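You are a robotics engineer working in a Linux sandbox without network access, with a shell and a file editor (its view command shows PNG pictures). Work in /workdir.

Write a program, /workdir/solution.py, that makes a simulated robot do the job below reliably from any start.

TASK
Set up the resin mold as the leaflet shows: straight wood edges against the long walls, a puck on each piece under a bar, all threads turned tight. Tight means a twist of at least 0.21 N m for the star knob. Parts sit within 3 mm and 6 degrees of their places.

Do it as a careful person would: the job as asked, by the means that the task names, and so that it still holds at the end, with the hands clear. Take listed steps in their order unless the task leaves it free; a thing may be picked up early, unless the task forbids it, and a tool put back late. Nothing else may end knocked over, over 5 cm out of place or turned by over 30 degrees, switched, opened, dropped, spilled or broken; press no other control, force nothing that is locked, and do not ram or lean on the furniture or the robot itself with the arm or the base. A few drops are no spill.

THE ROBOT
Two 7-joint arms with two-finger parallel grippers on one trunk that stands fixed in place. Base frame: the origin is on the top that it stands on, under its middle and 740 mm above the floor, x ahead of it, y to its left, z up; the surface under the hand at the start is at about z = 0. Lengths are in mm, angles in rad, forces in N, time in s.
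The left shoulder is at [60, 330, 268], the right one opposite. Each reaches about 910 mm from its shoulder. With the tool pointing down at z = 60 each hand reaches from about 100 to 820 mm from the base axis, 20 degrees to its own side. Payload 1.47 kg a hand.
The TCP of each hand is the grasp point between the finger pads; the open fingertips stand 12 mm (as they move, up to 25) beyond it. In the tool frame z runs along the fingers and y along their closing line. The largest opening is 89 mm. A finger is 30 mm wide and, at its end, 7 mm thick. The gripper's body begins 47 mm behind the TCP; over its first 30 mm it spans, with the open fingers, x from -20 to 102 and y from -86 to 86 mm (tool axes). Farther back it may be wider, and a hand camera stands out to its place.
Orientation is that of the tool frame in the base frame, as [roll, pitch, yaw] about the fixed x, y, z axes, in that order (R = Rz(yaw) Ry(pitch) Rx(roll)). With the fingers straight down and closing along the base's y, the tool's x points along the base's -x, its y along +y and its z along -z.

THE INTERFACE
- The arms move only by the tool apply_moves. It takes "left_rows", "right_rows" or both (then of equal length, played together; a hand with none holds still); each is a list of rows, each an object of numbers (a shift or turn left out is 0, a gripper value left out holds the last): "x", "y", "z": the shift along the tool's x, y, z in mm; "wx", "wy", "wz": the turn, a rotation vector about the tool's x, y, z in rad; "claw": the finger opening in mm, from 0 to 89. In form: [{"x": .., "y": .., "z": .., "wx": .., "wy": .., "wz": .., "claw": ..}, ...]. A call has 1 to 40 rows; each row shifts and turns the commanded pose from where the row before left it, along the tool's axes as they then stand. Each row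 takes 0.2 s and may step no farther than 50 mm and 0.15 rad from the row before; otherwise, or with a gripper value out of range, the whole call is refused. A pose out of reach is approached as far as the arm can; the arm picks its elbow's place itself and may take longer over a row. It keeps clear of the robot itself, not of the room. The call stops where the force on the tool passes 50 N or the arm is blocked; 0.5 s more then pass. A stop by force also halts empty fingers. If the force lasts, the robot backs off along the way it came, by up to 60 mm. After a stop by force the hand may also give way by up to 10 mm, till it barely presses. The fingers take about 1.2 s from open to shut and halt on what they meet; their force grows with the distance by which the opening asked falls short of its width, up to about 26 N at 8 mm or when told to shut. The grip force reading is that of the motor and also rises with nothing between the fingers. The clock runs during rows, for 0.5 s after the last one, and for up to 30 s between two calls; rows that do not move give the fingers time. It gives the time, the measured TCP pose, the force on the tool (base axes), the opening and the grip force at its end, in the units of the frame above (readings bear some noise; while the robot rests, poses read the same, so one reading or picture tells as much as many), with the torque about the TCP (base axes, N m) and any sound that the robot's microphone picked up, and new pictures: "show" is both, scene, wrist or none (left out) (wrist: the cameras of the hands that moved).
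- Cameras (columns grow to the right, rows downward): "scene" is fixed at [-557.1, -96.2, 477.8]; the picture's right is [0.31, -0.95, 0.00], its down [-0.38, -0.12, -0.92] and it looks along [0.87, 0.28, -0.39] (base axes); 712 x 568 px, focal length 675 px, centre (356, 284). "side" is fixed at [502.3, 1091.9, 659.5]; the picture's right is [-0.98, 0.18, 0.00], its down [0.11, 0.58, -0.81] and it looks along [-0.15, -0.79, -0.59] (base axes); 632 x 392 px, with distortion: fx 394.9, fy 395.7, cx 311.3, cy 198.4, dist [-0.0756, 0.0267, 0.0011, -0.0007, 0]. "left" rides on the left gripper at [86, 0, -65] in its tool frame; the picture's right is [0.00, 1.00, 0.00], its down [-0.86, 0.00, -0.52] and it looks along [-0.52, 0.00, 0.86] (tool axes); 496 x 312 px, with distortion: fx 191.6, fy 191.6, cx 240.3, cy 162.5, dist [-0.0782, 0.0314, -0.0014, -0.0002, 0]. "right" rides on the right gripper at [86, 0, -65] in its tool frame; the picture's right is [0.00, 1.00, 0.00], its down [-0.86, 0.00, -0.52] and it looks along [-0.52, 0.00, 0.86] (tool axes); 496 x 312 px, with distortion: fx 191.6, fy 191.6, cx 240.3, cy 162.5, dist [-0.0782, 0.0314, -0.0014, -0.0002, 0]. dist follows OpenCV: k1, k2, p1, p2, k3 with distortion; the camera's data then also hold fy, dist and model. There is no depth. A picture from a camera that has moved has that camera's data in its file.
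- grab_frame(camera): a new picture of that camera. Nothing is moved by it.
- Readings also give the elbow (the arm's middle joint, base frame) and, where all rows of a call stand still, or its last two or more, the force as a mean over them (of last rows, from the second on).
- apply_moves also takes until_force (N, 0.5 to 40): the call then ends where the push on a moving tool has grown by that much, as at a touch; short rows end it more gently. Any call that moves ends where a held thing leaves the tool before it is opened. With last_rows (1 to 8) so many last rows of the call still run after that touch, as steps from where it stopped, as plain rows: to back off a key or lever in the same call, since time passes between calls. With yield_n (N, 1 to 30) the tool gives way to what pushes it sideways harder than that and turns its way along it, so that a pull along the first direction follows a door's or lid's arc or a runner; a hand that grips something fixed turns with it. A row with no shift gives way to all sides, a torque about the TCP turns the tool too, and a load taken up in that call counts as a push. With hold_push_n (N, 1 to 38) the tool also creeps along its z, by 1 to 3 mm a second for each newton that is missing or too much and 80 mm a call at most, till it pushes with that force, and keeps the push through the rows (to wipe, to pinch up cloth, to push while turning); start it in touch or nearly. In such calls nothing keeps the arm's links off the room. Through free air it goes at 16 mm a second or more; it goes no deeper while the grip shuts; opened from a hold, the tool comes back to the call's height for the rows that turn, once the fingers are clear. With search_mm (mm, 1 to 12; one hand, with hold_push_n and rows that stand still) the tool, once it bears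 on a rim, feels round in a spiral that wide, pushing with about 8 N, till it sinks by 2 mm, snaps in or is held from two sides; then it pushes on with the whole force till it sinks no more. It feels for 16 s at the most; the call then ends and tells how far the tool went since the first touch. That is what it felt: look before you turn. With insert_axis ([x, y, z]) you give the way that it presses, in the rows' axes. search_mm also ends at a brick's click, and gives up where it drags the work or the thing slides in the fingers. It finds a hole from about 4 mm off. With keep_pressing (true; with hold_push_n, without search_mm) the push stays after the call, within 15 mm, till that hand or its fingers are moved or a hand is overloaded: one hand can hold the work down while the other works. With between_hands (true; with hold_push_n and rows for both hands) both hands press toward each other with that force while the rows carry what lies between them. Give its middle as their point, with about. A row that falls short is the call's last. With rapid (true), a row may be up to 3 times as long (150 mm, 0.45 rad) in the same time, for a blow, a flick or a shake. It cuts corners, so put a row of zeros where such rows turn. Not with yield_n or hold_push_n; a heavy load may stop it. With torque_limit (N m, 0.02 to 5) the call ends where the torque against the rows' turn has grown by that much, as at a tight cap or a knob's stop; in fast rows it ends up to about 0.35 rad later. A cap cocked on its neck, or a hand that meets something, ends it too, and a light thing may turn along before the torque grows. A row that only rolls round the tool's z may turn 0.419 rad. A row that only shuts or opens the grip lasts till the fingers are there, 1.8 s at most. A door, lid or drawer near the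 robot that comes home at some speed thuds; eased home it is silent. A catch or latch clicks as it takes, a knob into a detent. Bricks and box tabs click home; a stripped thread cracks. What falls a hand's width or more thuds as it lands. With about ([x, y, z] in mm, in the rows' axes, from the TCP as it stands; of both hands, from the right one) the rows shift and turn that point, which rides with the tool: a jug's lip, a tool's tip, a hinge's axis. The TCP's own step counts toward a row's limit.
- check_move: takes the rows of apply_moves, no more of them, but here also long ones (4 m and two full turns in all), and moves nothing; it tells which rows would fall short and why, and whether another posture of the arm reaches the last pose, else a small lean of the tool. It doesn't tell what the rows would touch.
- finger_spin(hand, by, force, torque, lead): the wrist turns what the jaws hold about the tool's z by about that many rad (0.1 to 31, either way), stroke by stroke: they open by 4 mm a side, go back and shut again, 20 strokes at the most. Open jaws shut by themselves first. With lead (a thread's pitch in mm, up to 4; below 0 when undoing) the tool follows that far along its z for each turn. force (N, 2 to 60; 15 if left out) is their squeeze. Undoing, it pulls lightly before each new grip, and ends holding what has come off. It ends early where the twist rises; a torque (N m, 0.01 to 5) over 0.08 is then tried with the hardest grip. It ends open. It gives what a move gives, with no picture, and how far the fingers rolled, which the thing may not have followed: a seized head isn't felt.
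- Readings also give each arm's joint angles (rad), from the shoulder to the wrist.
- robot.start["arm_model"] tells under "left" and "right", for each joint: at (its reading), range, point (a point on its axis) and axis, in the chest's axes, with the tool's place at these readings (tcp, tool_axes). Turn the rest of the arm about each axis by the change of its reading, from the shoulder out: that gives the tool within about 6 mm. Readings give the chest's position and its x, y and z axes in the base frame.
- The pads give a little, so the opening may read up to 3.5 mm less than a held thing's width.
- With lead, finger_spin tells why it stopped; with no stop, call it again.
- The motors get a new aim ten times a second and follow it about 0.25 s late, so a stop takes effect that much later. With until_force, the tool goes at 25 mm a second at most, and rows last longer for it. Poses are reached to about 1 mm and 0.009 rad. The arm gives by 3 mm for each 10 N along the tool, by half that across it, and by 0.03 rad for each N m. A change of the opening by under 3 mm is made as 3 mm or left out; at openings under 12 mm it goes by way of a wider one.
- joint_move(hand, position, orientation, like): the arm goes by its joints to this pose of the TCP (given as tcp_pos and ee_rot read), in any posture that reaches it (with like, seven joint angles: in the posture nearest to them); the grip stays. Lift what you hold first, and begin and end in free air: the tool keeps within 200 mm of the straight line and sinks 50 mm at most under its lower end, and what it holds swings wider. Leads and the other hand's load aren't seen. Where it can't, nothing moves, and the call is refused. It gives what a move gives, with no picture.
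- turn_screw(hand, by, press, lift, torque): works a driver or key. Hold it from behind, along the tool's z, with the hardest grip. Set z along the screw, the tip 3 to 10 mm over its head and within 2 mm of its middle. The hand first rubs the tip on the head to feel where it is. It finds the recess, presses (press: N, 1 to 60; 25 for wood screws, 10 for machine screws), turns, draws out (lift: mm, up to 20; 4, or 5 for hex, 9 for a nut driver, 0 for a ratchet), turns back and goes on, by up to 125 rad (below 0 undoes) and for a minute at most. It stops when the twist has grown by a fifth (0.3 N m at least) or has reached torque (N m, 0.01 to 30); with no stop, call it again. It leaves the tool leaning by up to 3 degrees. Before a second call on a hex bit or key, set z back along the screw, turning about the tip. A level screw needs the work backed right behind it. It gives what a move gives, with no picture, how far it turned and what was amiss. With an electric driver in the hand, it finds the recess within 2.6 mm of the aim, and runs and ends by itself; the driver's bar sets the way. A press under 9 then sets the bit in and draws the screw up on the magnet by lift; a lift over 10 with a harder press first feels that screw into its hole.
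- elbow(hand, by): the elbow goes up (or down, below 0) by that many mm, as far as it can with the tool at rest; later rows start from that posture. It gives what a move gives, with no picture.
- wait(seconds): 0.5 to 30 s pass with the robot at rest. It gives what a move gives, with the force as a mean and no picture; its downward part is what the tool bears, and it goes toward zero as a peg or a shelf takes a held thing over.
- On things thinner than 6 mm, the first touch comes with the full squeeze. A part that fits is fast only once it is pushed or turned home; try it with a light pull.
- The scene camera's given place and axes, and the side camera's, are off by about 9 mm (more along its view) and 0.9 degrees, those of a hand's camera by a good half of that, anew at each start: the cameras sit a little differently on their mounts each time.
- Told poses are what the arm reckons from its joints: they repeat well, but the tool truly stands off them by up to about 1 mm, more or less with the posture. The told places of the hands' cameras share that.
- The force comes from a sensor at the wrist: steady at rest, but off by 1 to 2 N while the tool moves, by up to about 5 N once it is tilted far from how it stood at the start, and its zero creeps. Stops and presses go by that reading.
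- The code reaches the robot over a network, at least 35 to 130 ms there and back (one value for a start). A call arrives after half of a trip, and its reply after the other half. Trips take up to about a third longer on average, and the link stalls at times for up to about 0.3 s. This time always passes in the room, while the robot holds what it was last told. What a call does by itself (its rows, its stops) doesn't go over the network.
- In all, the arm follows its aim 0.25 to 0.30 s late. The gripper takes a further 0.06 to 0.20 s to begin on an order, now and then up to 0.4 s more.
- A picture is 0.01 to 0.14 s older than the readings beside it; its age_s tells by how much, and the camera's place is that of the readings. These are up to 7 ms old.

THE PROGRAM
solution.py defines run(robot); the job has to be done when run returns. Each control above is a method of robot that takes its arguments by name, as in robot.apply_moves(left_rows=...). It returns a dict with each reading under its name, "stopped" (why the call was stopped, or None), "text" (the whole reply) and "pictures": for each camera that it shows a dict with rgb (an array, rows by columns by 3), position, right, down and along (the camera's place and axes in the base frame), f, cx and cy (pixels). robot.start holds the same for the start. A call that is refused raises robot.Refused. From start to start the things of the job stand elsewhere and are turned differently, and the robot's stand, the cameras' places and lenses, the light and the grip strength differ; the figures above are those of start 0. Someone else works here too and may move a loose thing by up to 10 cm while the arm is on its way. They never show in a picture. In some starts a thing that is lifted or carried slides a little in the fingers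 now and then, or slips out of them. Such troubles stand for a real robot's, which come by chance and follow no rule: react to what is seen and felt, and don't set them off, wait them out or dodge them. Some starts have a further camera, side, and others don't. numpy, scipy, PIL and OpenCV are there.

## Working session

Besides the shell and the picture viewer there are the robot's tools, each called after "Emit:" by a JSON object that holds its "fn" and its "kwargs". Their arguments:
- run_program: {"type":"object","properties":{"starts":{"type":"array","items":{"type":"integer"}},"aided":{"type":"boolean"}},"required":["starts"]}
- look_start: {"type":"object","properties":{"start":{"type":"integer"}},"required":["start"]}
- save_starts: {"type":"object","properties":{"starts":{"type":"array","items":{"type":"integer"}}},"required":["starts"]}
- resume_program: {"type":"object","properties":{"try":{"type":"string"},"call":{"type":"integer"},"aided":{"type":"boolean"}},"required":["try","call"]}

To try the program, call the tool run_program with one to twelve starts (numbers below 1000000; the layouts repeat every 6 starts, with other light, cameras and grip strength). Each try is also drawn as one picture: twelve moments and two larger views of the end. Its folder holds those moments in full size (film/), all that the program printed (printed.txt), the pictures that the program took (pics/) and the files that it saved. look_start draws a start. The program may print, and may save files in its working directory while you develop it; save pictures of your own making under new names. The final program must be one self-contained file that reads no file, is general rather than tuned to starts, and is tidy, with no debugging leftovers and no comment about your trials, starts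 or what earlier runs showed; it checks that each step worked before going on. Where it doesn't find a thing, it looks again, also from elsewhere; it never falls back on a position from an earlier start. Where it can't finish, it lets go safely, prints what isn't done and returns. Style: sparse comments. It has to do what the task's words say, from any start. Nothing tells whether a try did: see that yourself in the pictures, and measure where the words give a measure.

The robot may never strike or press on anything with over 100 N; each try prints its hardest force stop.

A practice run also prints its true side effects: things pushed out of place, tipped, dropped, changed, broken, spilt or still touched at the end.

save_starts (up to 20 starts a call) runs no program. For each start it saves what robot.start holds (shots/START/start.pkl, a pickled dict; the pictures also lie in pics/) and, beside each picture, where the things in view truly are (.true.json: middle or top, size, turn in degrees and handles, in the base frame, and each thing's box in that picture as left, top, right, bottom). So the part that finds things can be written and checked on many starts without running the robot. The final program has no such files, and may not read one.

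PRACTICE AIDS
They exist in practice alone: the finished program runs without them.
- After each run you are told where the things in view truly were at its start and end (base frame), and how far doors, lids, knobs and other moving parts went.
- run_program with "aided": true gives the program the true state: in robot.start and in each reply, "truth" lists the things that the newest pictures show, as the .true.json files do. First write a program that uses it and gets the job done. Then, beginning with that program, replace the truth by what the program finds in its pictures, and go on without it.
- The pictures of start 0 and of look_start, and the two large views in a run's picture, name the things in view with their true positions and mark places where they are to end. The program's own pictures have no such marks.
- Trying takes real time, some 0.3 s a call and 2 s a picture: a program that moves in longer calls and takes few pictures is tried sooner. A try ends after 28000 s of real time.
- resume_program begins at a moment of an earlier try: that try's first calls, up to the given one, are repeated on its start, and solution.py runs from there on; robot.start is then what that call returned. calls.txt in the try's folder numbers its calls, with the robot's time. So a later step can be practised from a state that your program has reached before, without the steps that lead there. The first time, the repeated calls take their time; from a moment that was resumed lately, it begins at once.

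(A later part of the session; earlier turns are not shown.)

```bash
cd /workdir; cat src/m3_vision.py
```

```text
# ---------------------------------------------------------------- pictures

class View:
    """A hand camera's picture, with its colours judged against the green table."""

    def __init__(self, picture, arm):
        axes = np.array([picture["right"], picture["down"], picture["along"]]).T
        self.told = frame(Rot.from_matrix(axes).as_matrix(), picture["position"])
        self.tool = self.told @ inv(CAMERA)
        self.hand, self.mount = arm.name, arm.mount
        self.lens = [picture[k] for k in ("f", "cx", "cy")] + list(picture["dist"][:4])
        self.rgb = np.float32(picture["rgb"])
        self.clear = self.past_fingers(arm.opening)
        smooth = cv2.GaussianBlur(self.rgb, (0, 0), 0.6) + 6
        r, g, b = np.moveaxis(smooth, -1, 0)
        table = (g > 1.05 * r) & (g > 1.08 * b) & (g > 60) & (r > 0.65 * g) & (b > 0.62 * g)
        if table.mean() > 0.04:
            arm.green = np.median(smooth[table], 0)
        self.colours = colour_masks(np.log(smooth / arm.green))

    @property
    def pose(self):
        return self.told @ twist(self.mount)

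    def project(self, P, pose=None):
        P = apply(inv(self.pose if pose is None else pose), P)
        f, cx, cy, k1, k2, p1, p2 = self.lens
        x, y = (np.clip(P[..., i] / np.maximum(P[..., 2], 1e-3), -5, 5) for i in (0, 1))
        r2 = x * x + y * y
        g = 1 + k1 * r2 + k2 * r2 * r2
        return np.stack([f * (x * g + 2 * p1 * x * y + p2 * (r2 + 2 * x * x)) + cx,
                         f * (y * g + 2 * p2 * x * y + p1 * (r2 + 2 * y * y)) + cy], -1)

    def past_fingers(self, opening):
        mask = np.ones(self.rgb.shape[:2], np.uint8)
        tip, y = reach_of_tips(opening), opening / 2
        for side in (1, -1):
            corners = [(x, side * (y + dy), tip + dz) for x in (-17, 17)
                       for dy, dz in ((-2, 2), (9, 2), (-2, -45), (32, -60))]
            u = self.project(np.array(corners), CAMERA @ twist(self.mount))
            cv2.fillConvexPoly(mask, cv2.convexHull(np.int32(u.round())), 0)
        mask[:2] = mask[-2:] = mask[:, :2] = mask[:, -2:] = 0
        return mask

    def silhouette(self, P):
        mask, P = 0 * self.clear, P[apply(inv(self.pose), P)[:, 2] > 20]
        if len(P):
            hull = np.int32(cv2.convexHull(np.float32(self.project(P))).round())
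            cv2.polylines(cv2.fillConvexPoly(mask, hull, 1), [hull], True, 1, 4)
        return mask

    def closeness(self, xy):
        """How well table places are seen: 1 from 300 mm right above."""
        eye = self.pose[:3, 3]
        return (300 * eye[2] / (norm(xy - eye[:2]) ** 2 + eye[2] ** 2)) ** 3

    def sees(self, P):
        return sample(self.clear, self.project(P), cv2.INTER_NEAREST) > 0

    def shows(self, colour, u):
        return sample(self.colours[colour] * self.clear, u, cv2.INTER_NEAREST)


def sample(image, u, how=cv2.INTER_LINEAR):
    flat = np.float32(u).reshape(-1, 2)
    padded = np.pad(flat, ((0, -len(flat) % 512 + 512), (0, 0))).reshape(-1, 512, 2)
    values = cv2.remap(image, padded, None, how).reshape(-1, *image.shape[2:])
    return values[:len(flat)].reshape(u.shape[:-1] + image.shape[2:])


def colour_masks(logs):
    red, light, blue = logs[..., 0] - logs[..., 1], logs[..., 1], logs[..., 2] - logs[..., 1]
    wood = (red > 0.16) & (red < 0.68) & (red - blue > 0.15)
    grey = (red > 0.09) & (red < 0.33) & (blue > 0.04) & (blue < 0.28)
    masks = {
        "green": (red > -0.17) & (red < 0.09) & (abs(blue) < 0.11) & (light > -0.7),
        "blue": (red < -0.1) & (blue > 0.24),
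        "red": red > 0.68,
        "tan": wood & (light - 3 * blue > -0.2),
        "brown": wood & (light - 3 * blue < 0.15),
        "white": grey & (light > -0.25),
        "shade": (red < 0) & (light < -0.42),
        "black": (grey & (light < -0.12)) | ((light < -0.95) & (abs(red - 0.1) < 0.22) & (abs(blue) < 0.25)),
    }
    masks["solid"] = ~masks["green"]
    return {name: np.uint8(mask) for name, mask in masks.items()}


# ---------------------------------------------------------------- fitting outlines

EDGES = ("top", "outline", "all")


def model_edges(kind, eye, edges, corners):
    """Points on the edges that show from the eye: places, outward normals, directions, and which are inner ones.

    edges is "outline", "top" for the upper part of that, or "all" to add the creases within it.
    """
    facing = ((eye[:2] - kind.points) * kind.normals).sum(1) > 0
    points, low, high = kind.points - kind.bevel * kind.normals, kind.foot + kind.bevel, kind.height - kind.bevel
    near, far, cap = (high, low, kind.height) if eye[2] > low else (low, high, 0)
    groups = [(points[~facing], kind.normals[~facing], near, False), (kind.bores, kind.bore_normals, cap, True),
              (points[facing], kind.normals[facing], far, False), (points[facing], kind.normals[facing], near, True)]
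    groups = [groups[2], groups[3][:3] + (False,)] if low < eye[2] < high else groups[:2 + EDGES.index(edges)]
    groups = [(lifted(p, z), lifted(n, 0), np.cross(lifted(n, 0), Z), np.full(len(p), inner))
              for p, n, z, inner in groups]
    normals = unit(np.roll(kind.outline, -1, 0) - kind.outline)[:, ::-1] * [1, -1]
    facing = ((eye[:2] - kind.outline) * normals).sum(1) > 0
    ends = facing != np.roll(facing, 1)
    outward = lifted(unit(normals + np.roll(normals, 1, 0))[ends], 0)
    for z in np.arange(low + 2, high - 1, 2) if corners else ():
        groups.append((lifted(kind.outline[ends], z), outward, 0 * outward + Z, ~ends[ends]))
    return map(np.concatenate, zip(*groups))


def edge_matches(view, kind, T, reach, edges):
    """Model points of the kind at pose T, the edges found near them, and the edges' normals."""
    P, N, along, inner = model_edges(kind, apply(inv(T), view.pose[:3, 3]), edges, not upright(T))
    u = view.project(apply(T, P))
    n = unit(view.project(apply(T, P + 0.1 * along)) - u)[:, ::-1] * [1, -1]
    n *= np.sign(((view.project(apply(T, P + 0.1 * N)) - u) * n).sum(1))[:, None]
    s = np.arange(-reach - 3, reach + 3.1, 0.5)
    line = u[:, None] + s[:, None] * n[:, None]
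    profile = sample(view.rgb, line)
    step = norm(profile[:, 4:] - profile[:, :-4])
    own = view.shows(kind.colour, line)
    outside = view.shows("green", line) if kind is BASE else sample(view.clear, line, cv2.INTER_NEAREST) > own
    valid = own[:, :-10] & (outside[:, 10:] | inner[:, None])
    score = step[:, 3:-3] * valid * np.exp(-0.5 * (s[5:-5] / reach) ** 2)
    peak = score.argmax(1)[:, None] + np.arange(7)
    strength = np.take_along_axis(step, peak, 1)
    weight = np.maximum(strength - 0.4 * strength.max(1, keepdims=True), 1e-6)
    offset = (weight * s[peak + 2]).sum(1) / weight.sum(1)
    good = (score.max(1) > 10) & (abs(strength.argmax(1) - 3) <= 1)
    return P[good], (u + offset[:, None] * n)[good], n[good]


def robust_fit(model, count, kinds, sigma, reaches, edges="outline"):
    """Fits x, with a prior about zero, so that the outlines lie on the pictures' edges.

    model(x) lists (view, camera pose, part pose). Returns x, its spread and the count of matching points.
    """
    x, sigma = np.zeros(count), np.asarray(sigma, float)
    for reach in reaches:
        matches = []
        for kind, (view, camera, T) in zip(kinds, model(x)):
            matches.append(edge_matches(view, kind, view.pose @ inv(camera) @ T, reach, edges))

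        def misfit(y):
            return np.concatenate([((view.project(apply(T, P), camera) - u) * n).sum(1)
                                   for (view, camera, T), (P, u, n) in zip(model(y), matches)])

        # Blur moves all edges of an outline in or out alike; that is fitted too.
        r0 = misfit(x)
        blur = 0.3 * np.repeat(np.eye(len(matches)), [len(m[0]) for m in matches], 0)
        J = np.c_[np.stack([(misfit(x + 1e-3 * d) - r0) * 1e3 for d in np.diag(sigma)], 1), blur]
        dx, prior = np.zeros((2, J.shape[1]))
        prior[:count] = x / np.maximum(sigma, 1e-9)
        for scale in np.geomspace(reach, max(0.4, reach / 5), 6):
            w = 1 / (1 + ((r0 + J @ dx) / scale) ** 2) ** 2
            H = (J.T * w) @ J + np.eye(len(dx))
            dx = -np.linalg.solve(H, (J.T * w) @ r0 + prior)
        x = x + dx[:count] * sigma
    return x, np.sqrt(np.diag(np.linalg.inv(H)))[:count] * sigma, int((abs(r0 + J @ dx) < 0.8).sum())


def fit_pose(views, kind, T, sigma, reaches, edges="outline", axes=None):
    """Refines the pose T; sigma says how far it may shift and turn along its own axes, or along those given.

    Returns the pose and the count of matching points.
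    """
    axes = T if axes is None else axes
    local, slack = inv(axes) @ T, np.full(3 * len(views), 0.5 * (len(views) > 1))

    def model(y):
        shifts = y[6:].reshape(-1, 3) if slack.any() else np.zeros((1, 3))
        return [(v, at(*shift) @ v.pose, axes @ twist(y[:6]) @ local) for v, shift in zip(views, shifts)]

    sigma = np.r_[sigma, slack[slack > 0]]
    x, _, count = robust_fit(model, len(sigma), [kind] * len(views), sigma, reaches, edges)
    return axes @ twist(x[:6]) @ local, count


def slide_pose(views, kind, T, reaches):
    """Refines where on the table a part lies."""
    axes = at(*apply(T, kind.centre), yaw_of(T))
    turn = 0.04 * bool(kind.ways or not upright(T))
    return fit_pose(views, kind, T, [3, 3, 0, 0, 0, turn], reaches, axes=axes)


def calibrate(views, base, arms):
    """Finds how each camera sits on its hand, and the base's pose, from the base's outline."""
    first = {arm.name: 3 + 6 * i for i, arm in enumerate(arms)}
    old = np.concatenate([np.zeros(3)] + [arm.mount for arm in arms])

    def model(y):
        T = base @ at(y[0], y[1], 0, y[2])
        return [(v, v.told @ twist((old + y)[first[v.hand]:][:6]), T) for v in views]

    sigma = [10, 10, 0.05] + [6, 6, 10, 0.012, 0.012, 0.012] * len(arms)
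    x = robust_fit(model, len(sigma), [BASE] * len(views), sigma, (12, 8, 4, 2, 2), "top")[0]
    for arm in arms:
        arm.mount[:] = (old + x)[first[arm.name]:][:6]
    return base @ at(x[0], x[1], 0, x[2])


# ---------------------------------------------------------------- finding parts

WORTH = np.array([1, -1, -0.2])  # of the three votes on a ballot


def evidence(views, colour, cells, heights):
    """From -1 where the table shows through, to 1 where something of that colour fills the heights."""
    pro, contra = np.zeros((2,) + cells.shape[:-1])
    for view in views:
        weight = view.closeness(cells)
        near = weight > 0.01
        u = np.stack([view.project(lifted(cells[near], z)) for z in heights])
        empty = view.shows("green", u).max(0) | view.shows("shade", u[-1])
        pro[near] += weight[near] * (view.shows(colour, u).min(0) > empty)
        contra[near] += weight[near] * empty
    return (pro - contra) / (pro + contra + 0.01)


def stencil(polygon, yaw, cell, border):
    half = int((norm(polygon).max() + border) / cell) + 3
    image = np.zeros((8 * half + 4,) * 2, np.uint8)
    cv2.fillPoly(image, [np.int32(((polygon @ rz(yaw)[:2, :2].T)[:, ::-1] / cell + half) * 4 + 2)], 1)
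    outside = cv2.distanceTransform(1 - image, cv2.DIST_L2, 3) * cell / 4
    inner, ring = (cv2.resize(np.float32(m), (2 * half + 1,) * 2, interpolation=cv2.INTER_AREA)
                   for m in (image, (outside > cell / 2) & (outside < border)))
    return inner / inner.sum() - ring / ring.sum()


def best_matches(field, stencils):
    """The best score at each cell over the stencils' turns, and that turn."""
    best, turn = np.full(field.shape, -9, np.float32), np.zeros(field.shape)
    for yaw, kernel in stencils:
        score = cv2.filter2D(np.float32(field), -1, kernel, borderType=cv2.BORDER_CONSTANT)
        turn[score > best] = yaw
        best = np.maximum(best, score)
    return best, turn


def detect(views, kind, region, taken, colour=None):
    """Lists (score, pose) of likely parts of the kind in a region of the table, the best first.

    taken(points) tells which places are filled by known things.
    """
    cell, colour = 5 if kind is BASE else 2, colour or kind.colour
    heights = np.linspace(kind.foot + 2, kind.height - 1, 3)
    coarse = grid(*region, 5)
    likely = (evidence(views, colour, coarse, heights[2:]) > 0) & ~taken(lifted(coarse, 1))
    span = 2 * np.pi / kind.ways if kind.ways else 1e-3
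    stencils = [(a, stencil(kind.outline, a, cell, 3.5 * cell)) for a in np.arange(0, span, 1.6 * cell / kind.half[0])]
    found = []
    for box in ndimage.find_objects(ndimage.label(ndimage.binary_dilation(likely, iterations=4))[0]):
        if likely[box].sum() * 25 < 0.8 * kind.half.prod():
            continue
        cells = grid(coarse[box][0, 0], coarse[box][-1, -1], cell)
        field = np.where(taken(lifted(cells, 1)), -0.5, evidence(views, colour, cells, heights))
        best, turn = best_matches(field, stencils)
        while best.max() > 0.6:
            i = np.unravel_index(best.argmax(), best.shape)
            found.append((float(best[i]), at(*cells[i], 0, turn[i])))
            best[kind.distance(apply(inv(found[-1][1]), lifted(cells, 1))) < kind.half[1]] = -9
    return sorted(found, key=lambda f: -f[0])


def shares(view, kind, T):
    """The share of a part that is in view, and how much of that shows its colour."""
    P = apply(T, lifted(kind.inside, kind.height if upright(T) else (kind.foot + kind.height) / 2))
    seen = view.sees(P)
    return seen.mean(), view.shows(kind.colour, view.project(P)).sum() / max(seen.sum(), 1)


def right_way_round(views, kind, T):
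    """T or its half turn, whichever has the notches where the pictures show them."""
    if kind.ways != 1 or not upright(T):
        return T
    vote = 0
    for view in views:
        top, gone, kept = (apply(T, lifted(P, kind.height)) for P in (kind.inside, kind.notches, -kind.notches))
        both = view.sees(gone) & view.sees(kept)
        if both.any() and view.sees(top).any():
            colour = np.median(sample(view.rgb, view.project(top[view.sees(top)])), 0)
            odd = [norm(sample(view.rgb, view.project(P[both])) - colour).clip(0, 60).sum() for P in (gone, kept)]
            vote += view.closeness(T[:2, 3]) * (odd[0] - odd[1])
    return T if vote >= 0 else T @ at(yaw=np.pi)


def ballot(view, colour, table, known, spot):
    """Votes per pixel over the table: the colour, bare table, anything else.

    There are none where a known (colour, points) thing shows; the first of those lies beneath the others.
    """
    masks = [view.silhouette(P) for _, P in known]
    masks[0][cv2.erode(reduce(np.maximum, masks[1:]), np.ones((9, 9))) > 0] = 0
    explained = reduce(np.maximum, [mask & view.colours[shade] for mask, (shade, _) in zip(masks, known)])
    own, bare = view.colours[colour], view.colours["green"]
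    votes = np.dstack([own, bare, 1 - (own | bare)]) * (view.clear & view.silhouette(table) > explained)[..., None]
    weight = min(norm(view.pose[:3, 3] - lifted(spot, 0)), 300) ** 2
    return view, cv2.GaussianBlur(np.float32(votes), (0, 0), 1.3), weight


def tally(ballots, kind, R, C, count=None):
    """The votes within the outline of a part that is turned by each R, with its middle at each C."""
    P = (kind.skin[:count] - kind.centre) @ R.swapaxes(1, 2) + C[:, None]
    N = kind.facets[:count] @ R.swapaxes(1, 2)
    totals = []
    for view, votes, weight in ballots:
        ray = view.pose[:3, 3] - P
        area = weight * np.maximum(np.einsum("...i,...i", ray, N), 0) / norm(ray) ** 3
        totals.append((area[:, None] @ sample(votes, view.project(P)))[:, 0])
    return np.array(totals)


def votes_for(ballots, kind, T):
    """The votes within a part's outline, as shares of what it would get on average in full view."""
    votes = tally(ballots, kind, T[None, :3, :3], apply(T, kind.centre)[None])
    return votes.mean(0)[0] * 4 / norm(kind.facets).sum()


def climb(ballots, kind, R, C, reach, level):
    """Random search for the pose that gets most votes, from the given ones on. A level part only slides and yaws."""
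    rng, origin = np.random.default_rng(0), C.mean(0)
    size = np.r_[kind.half, kind.height / 2]
    lever = np.sqrt(size @ size - size ** 2)
    for step in np.geomspace(reach, 0.6 if reach < 5 else 1.5, 10 if level else 16):
        lowest = -(R[:, 2] @ (kind.skin - kind.centre).T).min(1)
        C[:, 2] = C[:, 2].clip(lowest, lowest + STUD_TOP)
        gain = tally(ballots, kind, R, C, 300 if step > 3 else 1200).sum(0) @ WORTH
        best = np.argsort(-gain * (1 - norm(C - origin) / 4000))[:6]
        pick, moves = np.resize(best, 48), rng.normal(size=(2, 48, 3)) * step * (np.arange(48) > 5)[:, None]
        if level:
            R, C = rz(moves[1, :, 2] / lever.max()) @ R[pick], C[pick] + moves[0] * (1 - Z)
        else:
            R, C = R[pick] @ Rot.from_rotvec(moves[1] / lever).as_matrix(), C[pick] + moves[0]
    return frame(R[0], C[0] - R[0] @ kind.centre)


def search(ballots, kind, places, level, favour):
    """Votes and poses of the best fits with their middle near one of the places, with some favour for upright ones."""
    rng, views, fits = np.random.default_rng(0), [b[0] for b in ballots], []
    for up in kind.sides:
        rest = kind.rest(up)
        R, C = rz(rng.uniform(0, 2 * np.pi, 400)) @ rest[:3, :3], rng.choice(places, 400)
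        if level:
            C[:, 2] = apply(rest, kind.centre)[2]
        rough = climb(ballots, kind, R, C, 12, level)
        for turn in (0,) if kind.reversible else (0, np.pi):
            R = rough[None, :3, :3] @ Rot.from_rotvec(turn * up).as_matrix()
            T = climb(ballots, kind, R, apply(rough, kind.centre)[None], 3, level)
            if level:
                T = slide_pose(views, kind, T, (3, 2, 2))[0]
            else:
                T = fit_pose(views, kind, T, [3, 3, 3, 0.1, 0.05, 0.05], (3, 2, 2), axes=T @ at(*kind.centre))[0]
            fits.append((votes_for(ballots, kind, T) @ WORTH * (1 + favour * upright(T)), T))
    log("rests", level, np.array([f[0] for f in fits]), np.array([f[1][2, 2] for f in fits]))
    return fits


def any_pose(ballots, kind, places, was_upright, propped):
    """The likeliest pose of a part that may lie on any side, or lean on something where propped(pose) holds."""
    favour = 0.06 if was_upright else 0.003 if kind.ways else 0.02
    flat_votes, flat = max(search(ballots, kind, places, True, favour), key=lambda f: f[0])
    leaning = [f for f in search(ballots, kind, places, False, favour) if propped(f[1])]
    votes, T = max(leaning, key=lambda f: f[0], default=(0, flat))
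    ends = np.array([-X, X]) * kind.half[0] * bool(kind.ways) + kind.centre
    differs = abs(np.sort(apply(T, ends)[:, 2]) - np.sort(apply(flat, ends)[:, 2])).max() > 7
    log("free", votes, flat_votes, differs)
    T = T if votes > flat_votes * (1.02 if differs else 1.12) else flat
    T = max((T @ turn for turn in kind.turns(True)), key=lambda S: S[2, 2] + 0.1 * S[2, 0])
    return T if kind.ways else T @ at(yaw=np.arctan2(T[2, 1], T[2, 0] + 1e-6))


def find_leaflet(views, base):
    """The pose of the leaflet's lower edge, with +y toward its back."""
    cells = grid(base[:2, 3] - 560, base[:2, 3] + 560, 5)
    field = evidence(views, "white", cells, [6])
    field[BASE.distance(apply(inv(base), lifted(cells, 1))) < 8] = -1
    local = lifted(grid((-260, -260), (261, 261), 5), 0)

    def kernel(yaw):
        x, y, _ = np.moveaxis(local @ rz(yaw), -1, 0)
        sheet, front = (abs(x) < 212) & (y > 0) & (y < 16), (abs(x) < 212) & (y < 0) & (y > -16)
        flanks = (abs(abs(x) - 228) < 14) & (abs(y - 4) < 12)
        return yaw, np.float32(sheet / sheet.sum() - 0.7 * front / front.sum() - 0.3 * flanks / flanks.sum())

    yaws = yaw_of(base) + np.add.outer([0, np.pi], np.arange(-0.5, 0.5, 0.02)).ravel()
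    best, turn = best_matches(field, map(kernel, yaws))
    away = ((cells - base[:2, 3]) * np.stack([-np.sin(turn), np.cos(turn)], -1)).sum(-1)
    best[(away < 70) | (away > 350)] = -9
    i = np.unravel_index(best.argmax(), best.shape)
    return at(*cells[i], 0, turn[i]) if best[i] > 1.1 else None
```

```bash
cd /workdir; cat src/m5_arm.py; ls runs/032_start85 | head -20; ls runs/032_start85/pics | wc -l
```

```text
# ---------------------------------------------------------------- arms

AXES = ("x", "y", "z", "wx", "wy", "wz")
SWEEP = np.array([1, 1, 0.7, 0.7, 0.5, 0.5, 0.2])  # how far each joint moves the arm
HOVER = 105.0  # height of a carried part's underside, and of empty fingertips
BARRED = 999.0  # cost of a posture that is not to be tried again


def tool_pose(p, yaw, tilt=0.0):
    """Fingers down, the camera toward yaw and raised by tilt."""
    return frame(rz(yaw) @ DOWN @ ry(tilt), p)


class Arm:
    def __init__(self, robot, name):
        self.robot, self.name = robot, name
        self.chain = Chain(robot.start, name)
        self.mount = np.zeros(6)
        self.bias = np.zeros(3)  # of the read position, against that told with pictures
        self.green = np.array([115.0, 140.0, 112.0])
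        self.world = self.other = self.held = self.in_hand = self.grip = None
        self.shunned = []  # postures that led to trouble
        self.read(robot.start)

    def read(self, reply, expected=None):
        """Takes in the readings. The aim is an estimate of the commanded pose, from which rows count."""
        self.q = np.array(reply[f"{self.name}_joint angles"])
        self.pose = frame(Rot.from_euler("xyz", reply[f"{self.name}_ee_rot"]).as_matrix(),
                          reply[f"{self.name}_tcp_pos"] - self.bias)
        miss = np.zeros(6) if expected is None else between(self.pose, expected)
        self.aim = self.pose @ twist(miss / 2 * (norm(miss[:3]) < 3))
        self.opening = float(np.clip(reply[f"{self.name}_gripper_width"], 0, OPEN))
        if self.held and (self.opening < self.grip - 5 or "left the tool" in str(reply["stopped"])):
            part, self.held = self.held, None
            # Now it may lie on any side.
            part.pose, part.sure = at(*self.pose[:2, 3]) @ part.kind.rest(-Z), False
            raise Trouble(f"the {part.kind.name} slipped out")
        return reply

    # Planning

    def hand_gap(self, T, opening, skip=()):
        balls = hand_balls(opening)
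        P = apply(T, balls[:, :3])
        return (np.minimum(self.world.distance(P, skip), self.world.body_distance(P)) - balls[:, 3]).min()

    def outer_balls(self, wide=False):
        opening = OPEN if wide and not self.held else self.opening
        balls = hand_balls(opening)
        balls = np.r_[balls[balls[:, 3] > 9], [(0, s * (opening / 2 + 4), z, 16) for s in (1, -1) for z in (8, -15)]]
        if self.held is None:
            return balls
        kind = self.held.kind
        r = max(kind.half[1], kind.height / 2) * 1.15
        x = np.linspace(-1, 1, 1 + int(kind.half[0] / 12)) * max(kind.half[0] - r / 2, 0) * bool(kind.ways)
        P = apply(self.in_hand, np.c_[x, 0 * x, 0 * x + kind.height / 2])
        return np.r_[balls, np.c_[P, 0 * x + r]]

    def gaps(self, Q, hand=False, other=False):
        """Clearances of the arm's links in each posture; on request also of the hand, and from the other arm."""
        balls = self.outer_balls()
        C, r = self.chain.balls(Q, balls)
        link = np.r_[self.chain.link, np.full(len(balls), 6)]
        free = (link > 0) & (hand | (link < 6))
        world = np.minimum(self.world.distance(C[:, free], (self.held,)), C[:, free, 2]) - r[free]
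        gaps = [np.where(mine, world, 999) for mine in (link[free] < 6, link[free] == 6)]
        if hand:
            gaps.append(self.world.body_distance(C[:, link == 6]) - r[link == 6] + 12)
        for near, far in ((link < 2, link > 4), (link == 3, link > 5)):
            gaps.append(ball_gaps(C[:, far], r[far], C[:, near], r[near]))
        if other:
            gaps.append(ball_gaps(C, r, *self.other.chain.balls(self.other.q[None], self.other.outer_balls())))
        return np.stack([gap.min(1) for gap in gaps], 1)

    def gap(self, Q, hand=False, other=False):
        return self.gaps(Q, hand, other).min(1)

    def apart(self, Q, others):
        """For each posture of the other arm, its least clearance from this arm in the postures Q."""
        C, r = self.chain.balls(Q, self.outer_balls(True))
        D, s = self.other.chain.balls(others, self.other.outer_balls())
        return np.array([ball_gaps(C, r, d[None], s).min() for d in D])

    def parks(self):
        """Free postures with the hand drawn in high, in the sector where the arm is now."""
        turns = np.arange(-2.6, 1.5, 0.25)
        Q = np.array([[self.chain.folded(radius, 325) + [turn, 0, 0, 0, 0, 0, np.clip(self.q[6], -1.5, 1.5)]
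                       for radius in (230, 320)] for turn in turns])
        free = self.gap(Q.reshape(-1, 7), True).reshape(-1, 2) > 25
        sectors = ndimage.label(free.any(1))[0]
        x, y, _ = self.pose[:3, 3] - self.chain.shoulder
        own = sectors[np.argmin(abs(turns - self.chain.sign[0] * np.arctan2(y, x)) + 9 * (sectors == 0))]
        return Q[free & (sectors == own)[:, None]]

    def strain(self, Q):
        """Cost of postures that are cramped, near a singularity or far from the present one."""
        weakest = np.linalg.svd(self.chain.jacobian(Q)[0], compute_uv=False)[:, -1]
        sag = self.chain.shoulder[2] + 297 - self.chain.frames(Q)[1][:, 2]
        return (3 * np.maximum(0, 0.6 - self.chain.slack(Q)) + 8 * np.maximum(0, 0.3 - weakest) + sag / 150
                + 0.3 * Q[:, 2] ** 2 + 2 * (Q[:, 5] < 0) + 5 * np.maximum(0, Q[:, 5] - 1.9)
                + 0.1 * norm(Q - self.q) + self.dread(Q))

    def intrusion(self, Q):
        """Cost of postures that leave the other arm little room to wait in; infinite where they leave none."""
        if norm(self.chain.frames(Q[-1])[3][:2] - self.other.chain.shoulder[:2]) > 480:
            return 0
        apart = self.apart(Q, self.other.parks()).max(initial=0)
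        return crowding(apart) if apart > 20 else np.inf

    def dread(self, Q):
        return sum(np.where(norm(Q - q) < 0.3, BARRED, 3 * np.exp(-2 * norm(Q - q) ** 2)) for q in self.shunned)

    def trace(self, Q, poses):
        """The postures along straight moves through the poses, and the least clearance on the way."""
        track = [Q]
        for A, B in zip(poses, poses[1:]):
            v = between(A, B)
            for t in np.linspace(0, 1, 2 + int(norm(v[:3]) / 35 + norm(v[3:]) / 0.3))[1:]:
                track.append(self.chain.follow(track[-1], A @ twist(v * t)))
        track = np.array(track)
        gap = self.gap(track.reshape(-1, 7)).reshape(len(track), -1).min(0)
        jump = abs(np.diff(track, axis=0, prepend=Q[None])).max((0, 2))
        smooth = (self.chain.slack(track).min(0) > 0.2) & (jump < 0.45)
        arrived = norm(self.chain.frames(track[-1])[3] - poses[-1][:3, 3]) < 1
        return track, np.where(smooth & arrived, gap, -99)

    def station(self, poses, other=False):
        """The cost and track of the best posture at poses[0] for going on through the rest; infinite for none."""
        Q = self.chain.postures(poses[0])
        Q = Q[self.chain.frames(Q)[1][:, 2] > 250]
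        if not len(Q) or not len(self.chain.postures(poses[-1], 40)):
            return np.inf, None
        gap = self.gap(Q, other=other)
        cost = self.strain(Q) + crowding(gap)
        Q = Q[np.argsort(np.where(gap > 10, cost, np.inf))[:(gap > 10).sum()][:48:4]]
        if not len(Q):
            return np.inf, None
        track, gap = self.trace(Q, poses)
        cost = np.where(gap > 10, self.strain(Q) + crowding(gap), np.inf)
        return (cost.min(), track[:, cost.argmin()]) if cost.min() < BARRED else (np.inf, None)

    def route(self, goal):
        """Postures to pass through on the way to the goal, or None."""
        ends = np.array([self.q, goal])
        floor = self.gaps(ends, True, True) - 3
        tips, axes = self.chain.frames(ends)[3:]
        lowest, highest = min(*tips[:, 2], 140) - 30, max(*tips[:, 2], 400) + 60
        most_tilt, most_bend = max(axes[:, 2, 2].max() + 0.3, -0.4 if self.held else 0.5), max(*ends[:, 5], 1.9) + 0.2

        def free(Q):
            margin = (floor + 50 * norm((Q[:, None] - ends) * SWEEP)[..., None]).min(1).clip(max=15)
            p, R = self.chain.frames(Q)[3:]
            return ((self.gaps(Q, True, True) > margin).all(1) & (self.chain.slack(Q) > 0.1) & (Q[:, 5] < most_bend)
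                    & (R[:, 2, 2] < most_tilt) & (p[:, 2] > lowest) & (p[:, 2] < highest))

        def passable(a, b):
            Q = np.linspace(a, b, 3 + int(26 * abs(b - a) @ SWEEP))
            p = self.chain.frames(Q)[3]
            straight = norm(p - np.linspace(p[0], p[-1], len(p))).max() < 150
            return straight and p[:, 2].min() > min(p[0, 2], p[-1, 2]) - 35 and free(Q[1:-1]).all()

        if passable(*ends):
            return [goal]
        seeds = [ends]
        for _ in range(5):
            seeds.append(np.array([self.chain.follow(q, at(z=50) @ self.chain.pose(q)) for q in seeds[-1]]))
        seeds = np.array(seeds)
        near = np.r_[seeds[1:].reshape(-1, 7), self.samples(seeds, 100, 0.2, np.random.default_rng(0))]
        near = near[free(near)]
        return (shortest(np.r_[ends, near], passable, 60)
                or shortest(np.r_[ends, self.explore(seeds, free)], passable, 900))

    def samples(self, seeds, count, noise, rng):
        """Postures between those near the start and near the goal, and drawn-in ones."""
        t = rng.uniform(-0.1, 1.1, (count, 7)) * 0.4 + rng.uniform(0, 0.6, (count, 1))
        a, b = (seeds[rng.integers(len(seeds), size=count), k] for k in (0, 1))
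        Q = a + t * (b - a)
        for q in Q[::3]:
            heading = q[0] + q[2] * np.cos(q[1])
            q[:6] = heading, *self.chain.folded(*rng.uniform((200, 260), (420, 400)))[1:6]
        return Q + rng.normal(size=(count, 7)) * rng.uniform(0, noise, (count, 1))

    def explore(self, seeds, free):
        """Grows a tree from each end, and returns the postures along the branches where they meet."""
        rng = np.random.default_rng(1)
        trees = [([q], [0]) for q in seeds[0]]

        def grow(nodes, parents, targets):
            known = np.array(nodes)
            gap = norm((targets[:, None] - known) * SWEEP)
            start, length = gap.argmin(1), gap.min(1)
            t = np.minimum(1, np.arange(1, 15) * 0.04 / (length[:, None] + 1e-9))
            Q = known[start, None] + t[..., None] * (targets - known[start])[:, None]
            steps = np.cumprod(free(Q.reshape(-1, 7)).reshape(t.shape), 1).sum(1)
            moved = np.nonzero(steps > 1)[0]
            nodes += list(Q[moved, steps[moved] - 1])
            parents += list(start[moved])
            return len(known) + np.arange(len(moved)), moved, t[moved, steps[moved] - 1] == 1

        for turn in range(160):
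            own, other = trees[turn % 2], trees[1 - turn % 2]
            fresh = grow(*own, self.samples(seeds, 20, 0.3 + turn / 40, rng))[0]
            for _ in range(4):
                if not len(fresh):
                    break
                tips, moved, met = grow(*other, np.array(own[0])[fresh])
                fresh = fresh[moved]
                if met.any():
                    way = []
                    for (nodes, parents), i in ((own, fresh[met][0]), (other, tips[met][0])):
                        while i:
                            way += list(np.linspace(nodes[i], nodes[parents[i]], 2, endpoint=False))
                            i = parents[i]
                    return np.array(way)
        return np.zeros((0, 7))

    # Moving

    @contextmanager
    def at_risk(self, q):
        """The posture is shunned from now on, unless the block ends well."""
        self.shunned.append(q)
        yield
        self.shunned.pop()

    def call(self, control, **arguments):
        try:
            return getattr(self.robot, control)(**arguments)
        except self.robot.Refused as error:
            raise Trouble(f"{control} was refused: {error}") from error

    def rows(self, rows, **options):
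        reply = self.call("apply_moves", **{f"{self.name}_rows": rows}, **options)
        expected = reduce(np.matmul, [twist([row.get(k, 0) for k in AXES]) for row in rows], self.aim)
        self.read(reply, None if reply["stopped"] else expected)
        return reply

    def steps(self, poses, size):
        rows = []
        for A, B, step in zip((self.aim, *poses), poses, np.broadcast_to(size, len(poses))):
            v = between(A, B)
            count = max(1, int(np.ceil(max(norm(v[:3]) / step, norm(v[3:]) / 0.12))))
            v /= count
            rows += [dict(zip(AXES, [*Rot.from_rotvec(-i * v[3:]).apply(v[:3]).tolist(), *v[3:].tolist()]))
                     for i in range(count)]
        return rows

    def reaches(self, *poses):
        return "fall short" not in self.call("check_move", **{f"{self.name}_rows": self.steps(poses, 20)})["text"]

    def move(self, *poses, size=25.0, **options):
        """Goes straight through the poses, in steps of the given sizes; returns why it stopped early, or None."""
        rows = self.steps(poses, size)
        for i in range(0, len(rows), 40):
            stopped = self.rows(rows[i:i + 40], **options)["stopped"]
            if stopped:
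                return stopped
        return None

    def glide(self, *poses, size=25.0, **options):
        stopped = self.move(*poses, size=size, **options)
        if stopped or norm(between(self.pose, poses[-1])[:3]) > 4:
            raise Trouble(f"the {self.name} arm did not arrive: {stopped}")

    def rise(self):
        missing = self.world.tallest() + 20 - (self.aim @ at(z=reach_of_tips(self.opening)))[2, 3]
        if missing > 5:
            self.glide(raised(self.aim, min(10, missing / 2)), raised(self.aim, missing), size=(5, 15))

    def claw(self, opening):
        self.rows([{"claw": float(opening)}, {}])

    def travel(self, goal):
        if (goal == self.q).all():
            return
        with self.at_risk(goal):
            for _ in range(3):
                for q in self.route(goal) or ():
                    self.swing(q)
                    if abs(self.q - q).max() > 0.35:
                        break
                if norm(between(self.pose, self.chain.pose(goal)) * [1, 1, 1, 100, 100, 100]) < 5:
                    return
            raise Trouble(f"the {self.name} arm finds no free way")

    def swing(self, q, splits=2):
        """A joint move. Close to the robot itself those are refused; there the hand goes in short straight moves."""
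        T = self.chain.pose(q)
        try:
            reply = self.robot.joint_move(hand=self.name, position=T[:3, 3].tolist(), like=q.tolist(),
                                          orientation=Rot.from_matrix(T[:3, :3]).as_euler("xyz").tolist())
        except self.robot.Refused as error:
            if splits:
                self.swing((self.q + q) / 2, splits - 1)
                self.swing(q, splits - 1)
            elif self.trace(self.q[None], [self.aim, T])[1][0] > 8 and self.reaches(T):
                self.glide(T)
            else:
                raise Trouble(f"the {self.name} arm cannot go on: {error}") from error
            return
        if self.read(reply)["stopped"]:
            raise Trouble(f"the {self.name} arm was stopped: {reply['stopped']}")

    def look(self):
        view = View(self.rows([{}], show="wrist")["pictures"][self.name], self)
        self.bias += 0.3 * (self.pose - view.tool)[:3, 3]
        return view


def crowding(gap):
    return (np.maximum(0, 50 - gap) / 20) ** 2


def shortest(Q, passable, budget):
    """The shortest way from Q[0] to Q[1] over the other postures; only promising steps are checked."""
    length = norm((Q[:, None] - Q) * SWEEP)
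    length = 0.3 + length + 0.15 * length ** 2
    checked = {}
    while len(checked) < budget:
        parent = dijkstra(length, indices=0, return_predecessors=True)[1]
        if parent[1] < 0:
            break
        path = [1]
        while path[0]:
            path.insert(0, parent[path[0]])
        for i, j in zip(path, path[1:]):
            if (i, j) not in checked:
                checked[i, j] = passable(Q[i], Q[j])
            if not checked[i, j]:
                length[i, j] = length[j, i] = 0
                break
        else:
            return list(Q[path[1:]])
    return None
calls.txt
film
film.png
pics
printed.txt
solution.py
354
```

```bash
cd /workdir; cat runs/032_start85/printed.txt | head -60; ls runs/032_start85/pics | tr '\n' ' ' | cut -c1-6000; cat runs/032_start85/pics/499*.json; sed -n 485,530p runs/032_start85/calls.txt | cut -c1-220; cat tools/sheet.py
```

```text
Trying again: the maple piece is not where it was
Trying again: there is no room for the fingers beside the maple piece
The mold is set up.
000_left.json 000_left.png 000_right.json 000_right.png 000_scene.json 000_scene.png 000_side.json 000_side.png 008_left.json 008_left.png 011_left.json 011_left.png 014_left.json 014_left.png 017_left.json 017_left.png 024_right.json 024_right.png 027_left.json 027_left.png 029_left.json 029_left.png 032_left.json 032_left.png 034_left.json 034_left.png 039_right.json 039_right.png 042_right.json 042_right.png 045_right.json 045_right.png 049_right.json 049_right.png 052_left.json 052_left.png 056_left.json 056_left.png 060_left.json 060_left.png 067_left.json 067_left.png 070_left.json 070_left.png 072_left.json 072_left.png 076_left.json 076_left.png 082_left.json 082_left.png 086_left.json 086_left.png 092_left.json 092_left.png 095_left.json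 095_left.png 100_left.json 100_left.png 107_left.json 107_left.png 110_left.json 110_left.png 117_left.json 117_left.png 121_left.json 121_left.png 125_left.json 125_left.png 131_left.json 131_left.png 134_left.json 134_left.png 140_left.json 140_left.png 143_left.json 143_left.png 147_left.json 147_left.png 153_left.json 153_left.png 156_left.json 156_left.png 162_left.json 162_left.png 166_left.json 166_left.png 171_left.json 171_left.png 176_left.json 176_left.png 179_left.json 179_left.png 185_left.json 185_left.png 190_left.json 190_left.png 194_left.json 194_left.png 199_left.json 199_left.png 203_left.json 203_left.png 208_left.json 208_left.png 211_left.json 211_left.png 219_left.json 219_left.png 224_right.json 224_right.png 228_right.json 228_right.png 234_right.json 234_right.png 237_right.json 237_right.png 243_right.json 243_right.png 246_right.json 246_right.png 254_right.json 254_right.png 257_right.json 257_right.png 261_right.json 261_right.png 267_right.json 267_right.png 270_right.json 270_right.png 275_right.json 275_right.png 278_right.json 278_right.png 286_right.json 286_right.png 289_right.json 289_right.png 293_right.json 293_right.png 300_right.json 300_right.png 302_right.json 302_right.png 304_right.json 304_right.png 306_right.json 306_right.png 308_right.json 308_right.png 310_right.json 310_right.png 315_right.json 315_right.png 320_right.json 320_right.png 322_right.json 322_right.png 324_right.json 324_right.png 328_right.json 328_right.png 335_right.json 335_right.png 341_right.json 341_right.png 344_right.json 344_right.png 348_right.json 348_right.png 354_right.json 354_right.png 357_right.json 357_right.png 362_right.json 362_right.png 365_right.json 365_right.png 373_right.json 373_right.png 376_right.json 376_right.png 380_right.json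 380_right.png 385_right.json 385_right.png 389_right.json 389_right.png 394_right.json 394_right.png 397_right.json 397_right.png 401_right.json 401_right.png 406_right.json 406_right.png 409_right.json 409_right.png 415_right.json 415_right.png 418_right.json 418_right.png 422_right.json 422_right.png 427_right.json 427_right.png 430_right.json 430_right.png 435_right.json 435_right.png 440_right.json 440_right.png 444_right.json 444_right.png 449_right.json 449_right.png 452_right.json 452_right.png 457_right.json 457_right.png 460_right.json 460_right.png 465_right.json 465_right.png 470_right.json 470_right.png 473_right.json 473_right.png 478_right.json 478_right.png 481_right.json 481_right.png 485_right.json 485_right.png 490_right.json 490_right.png 494_right.json 494_right.png 499_right.json 499_right.png 502_right.json 502_right.png 506_right.json 506_right.png 511_right.json 511_right.png 514_right.json 514_right.png 519_right.json 519_right.png 527_left.json 527_left.png 531_left.json 531_left.png 538_left.json 538_left.png 541_left.json 541_left.png 546_left.json 546_left.png 552_left.json 552_left.png 556_left.json 556_left.png 561_left.json 561_left.png 567_left.json 567_left.png 570_left.json 570_left.png 574_left.json 574_left.png 580_left.json 580_left.png 583_left.json 583_left.png 588_left.json 588_left.png 591_left.json 591_left.png 595_left.json 595_left.png 600_left.json 600_left.png 603_left.json 603_left.png 609_left.json 609_left.png 614_left.json 614_left.png 618_left.json 618_left.png 623_left.json 623_left.png 626_left.json 626_left.png 631_left.json 631_left.png 636_left.json 636_left.png 641_left.json 641_left.png 647_left.json 647_left.png 650_left.json 650_left.png 655_left.json 655_left.png 660_left.json 660_left.png 663_left.json 663_left.png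 686_left.json 686_left.png 691_right.json 691_right.png 695_right.json 695_right.png 701_right.json 701_right.png 704_right.json 704_right.png 709_right.json 709_right.png 714_right.json 714_right.png 740_right.json 740_right.png 744_right.json 744_right.png 748_right.json 748_right.png 754_right.json 754_right.png 757_right.json 757_right.png 762_right.json 762_right.png 767_right.json 767_right.png 772_right.json 772_right.png 798_right.json 798_right.png 802_right.json 802_right.png 806_right.json 806_right.png 811_right.json 811_right.png 814_right.json 814_right.png 842_right.json 842_right.png 
{"position": [278.5, 183.6, 220.2], "right": [0.7518, 0.6594, 0.0033], "down": [0.6325, -0.7225, 0.2791], "along": [0.1863, -0.2077, -0.9603], "f": 191.6, "cx": 240.3, "cy": 162.5, "fy": 191.6, "dist": [-0.0782, 0.0314, -0.0014, -0.0002, 0], "model": "radial", "age_s": 0.047}485 965.7 s joint_move
486 966.9 s joint_move
487 968.5 s joint_move
488 969.4 s apply_moves
489 969.5 s check_move
490 972.8 s apply_moves
491 973.6 s apply_moves
492 975.7 s apply_moves
493 979.7 s apply_moves
494 980.9 s apply_moves
495 982.6 s apply_moves
496 983.4 s apply_moves
497 999.8 s joint_move
498 1003.5 s joint_move
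499 1005.9 s joint_move
500 1007.7 s apply_moves
501 1008.6 s apply_moves
502 1010.4 s apply_moves
503 1010.5 s check_move
504 1012.0 s apply_moves
505 1012.8 s apply_moves
506 1015.3 s apply_moves
507 1017.3 s apply_moves
508 1020.2 s apply_moves
509 1023.5 s joint_move
510 1024.4 s apply_moves
511 1024.5 s check_move
512 1028.8 s apply_moves
513 1032.4 s apply_moves
514 1033.8 s apply_moves
515 1035.7 s apply_moves
516 1036.5 s apply_moves
517 1038.4 s joint_move
518 1040.2 s apply_moves
519 1041.1 s apply_moves
520 1043.0 s apply_moves
521 1043.0 s check_move
522 1044.5 s apply_moves
523 1045.3 s apply_moves
524 1047.8 s apply_moves
525 1049.5 s apply_moves
526 1051.3 s apply_moves
527 1053.0 s joint_move
528 1053.9 s apply_moves
529 1054.0 s check_move
530 1057.1 s apply_moves
import sys,glob,cv2,numpy as np
# sheet.py RUN cols scale n1 n2 a:b -> view/a.png from a plain run's pics/
d=glob.glob(f'/workdir/runs/{sys.argv[1]}*')[0]; cols,sc=int(sys.argv[2]),float(sys.argv[3])
F={int(f.split('/')[-1].split('_')[0]):f for f in glob.glob(d+'/pics/*_left.png')+glob.glob(d+'/pics/*_right.png')}
N=[]
for a in sys.argv[4:]:
    lo,hi=(list(map(int,a.split(':')))*2)[:2]; N+=[n for n in sorted(F) if lo<=n<=hi]
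ims=[]
for n in N:
    im=cv2.resize(cv2.imread(F[n]),None,fx=sc,fy=sc,interpolation=cv2.INTER_CUBIC if sc>1 else cv2.INTER_AREA); cv2.putText(im,F[n].split('/')[-1][:-4],(4,14),0,.5,(0,255,255),1); ims.append(im)
ims+=[0*ims[0]]*(-len(ims)%cols)
cv2.imwrite('/workdir/view/a.png',np.vstack([np.hstack(ims[i:i+cols]) for i in range(0,len(ims),cols)]))
```

```bash
cd /workdir; cat dev/x_run.py; cat dev/t_leaf.py | head -40; cat tools/stats.py; cat tools/build.py; python tools/sheet.py 032_start85 3 1.0 435:640 >/dev/null; ls dev
```

```text
_run,_Job=run,Job
def run(robot):
    import sys; sys.path.insert(0,'/workdir/dev')
    from rec import Rec
    import state
    resumed=robot.start['time_s']>0
    robot=Rec(robot); G=globals()
    def say(*a):
        robot.say(*a)
        if a[0]=='@': state.dump(robot.job,G,f'state{robot.n}.pkl')
        if a[0]=='@' and not robot.w.get('told'):
            robot.w['told']=1; robot.say([(p.kind.name,*p.pose[:2,3].round().tolist()) for p in robot.job.world.parts],*[a.mount for a in robot.job.arms])
    def make(r):
        G['Job']=_Job
        if resumed:
            job=state.load(G,r,open('/workdir/dev/resume.txt').read().strip()); _Job.survey=lambda s:None; job.grasps={k:grasps(k) for k in GRIPS}; job.ways_in={}
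            for a in job.arms: a.read(r.start)
        else: job=_Job(r)
        r.job=job; return job
    G['log']=say; G['Job']=make
    try: _run(robot)
    finally: robot.save(); print('calls',robot.n,'time',round(robot.t))
import sys,pickle,cv2,numpy as np,glob,types
sys.path.insert(0,'/workdir/dev')
import sol; from sol import *
import state
best=[]
for run in sys.argv[1:]:
    d=glob.glob(f'/workdir/runs/{run}*')[0]
    P=pickle.load(open(d+'/pics.pkl','rb'))
    class R: pass
    job=state.load(vars(sol),R(),sorted(glob.glob(d+'/state*.pkl'))[0])
    L=job.world.leaflet
    u,v=np.meshgrid(np.arange(-220,220,0.25),np.arange(305,-5,-0.25))
    pts=apply(L,np.stack([u,v*np.cos(1.08),v*np.sin(1.08)],-1))
    for i,(h,pic,w,t,ctx) in enumerate(P):
        if ctx is None: continue
        arm=types.SimpleNamespace(name=h,mount=ctx['mount'][h],opening=w,green=ctx['green'][h])
        V=View(pic,arm)
        c=pts[::20,::20]; dist=apply(inv(V.pose),c)[...,2]; ok=V.sees(c)&(dist>20)
        best.append((run,i,V,pts,np.where(ok,dist,9999)))
n=len(best[0][4]),len(best[0][4][0])
D=np.array([b[4] for b in best]); D=ndimage.maximum_filter(D,(1,9,13))
pick=D.argmin(0)
out=np.zeros(best[0][3].shape,np.uint8)
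for k in np.unique(pick):
    m=cv2.resize(np.uint8(pick==k),out.shape[1::-1],interpolation=cv2.INTER_NEAREST)>0
    out[m]=sample(best[k][2].rgb,best[k][2].project(best[k][3][m]),cv2.INTER_CUBIC).clip(0,255)
cv2.imwrite('/workdir/view/a.png',out[...,::-1])
import sys,glob,re,collections
import numpy as np
np.set_printoptions(precision=1,suppress=True,linewidth=220)
S=collections.defaultdict(lambda:collections.defaultdict(list))
num=lambda s:[float(x) for x in re.findall(r'-?\d+\.?\d*',s)]
for f in sorted(sum([glob.glob(f'/workdir/runs/{a}*/log.txt') for a in sys.argv[1:]],[])):
    kind=None
    for l in open(f):
        c,p,t=l.strip().split(' ',2)
        m=re.match(r'(long wall|cross wall|walnut|maple|puck|clamp bar|star knob).* (slot|spot) ',t)
        if m: kind=m[1] if m[2]=='slot' else None; tries=0; continue
        if not kind: continue
        if t.startswith('off'): tries+=1
        elif t.startswith('left at'): S[kind]['at'].append(num(t)[:7]); S[kind]['left'].append(last); S[kind]['tries'].append(tries-1)
        elif t.startswith('left'): last=num(t)[0]
        elif t.startswith('free z'): S[kind]['z'].append(num(t)[2])
for k,d in S.items():
    a=np.array(d['at']); print(k,len(a),'tries',collections.Counter(d['tries']).most_common(),'left',np.percentile(d['left'],[0,50,100]),'z',np.percentile(d['z'],[0,50,100]),'x',np.percentile(a[:,0],[0,50,100]),'y',np.percentile(a[:,1],[0,50,100]),'yaw',abs(a[:,5]).max(),'n',a[:,6].min())
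import glob,re,sys
# build.py [extra files appended]; writes solution.py (without extras: plain, log calls stripped) and dev/sol.py
src=''.join(open(f).read() for f in sorted(glob.glob('/workdir/src/m*.py')))
open('/workdir/dev/sol.py','w').write(src)
if len(sys.argv)==1:
    src=re.sub(r'(?m)^ *log\(.*\n','',src.replace('def log(*a):\n    pass\n\n\n',''))
compile(src,'solution.py','exec')
open('/workdir/solution.py','w').write(src+''.join('\n\n'+open(f).read() for f in sys.argv[1:]))
print(src.count('\n'),'lines')
__pycache__
a.log
an_probe.py
an_probe2.py
an_probe3.py
an_probe4.py
an_probe5.py
an_ref.py
b.log
bound.pkl
cal0.py
cal_left0.pkl
data.py
fail0.pkl
fail1.pkl
fail2.pkl
fail3.pkl
fail4.pkl
fake.py
geo0.py
geo1.py
geo2.py
head.py
kin.py
kin0.py
limit.txt
mini.py
mini2.py
ov.py
ov2.py
p1.py
p2.py
p3.py
q.py
rec.py
resume.txt
room.py
snap
sol.py
state.py
t1.py
t2.py
t3.py
t4.py
t63.py
t_any.py
t_any2.py
t_any3.py
t_bevel.py
t_body.py
t_drag.py
t_gr.py
t_k.py
t_kin.py
t_leaf.py
t_mast.py
t_mir.py
t_mold.py
t_park.py
t_plan.py
t_puck.py
t_puck2.py
t_ring.py
t_snap.py
x_drop.py
x_ins.py
x_knob.py
x_lift.py
x_one.py
x_probe.py
x_run.py
x_survey.py
x_tight.py
```

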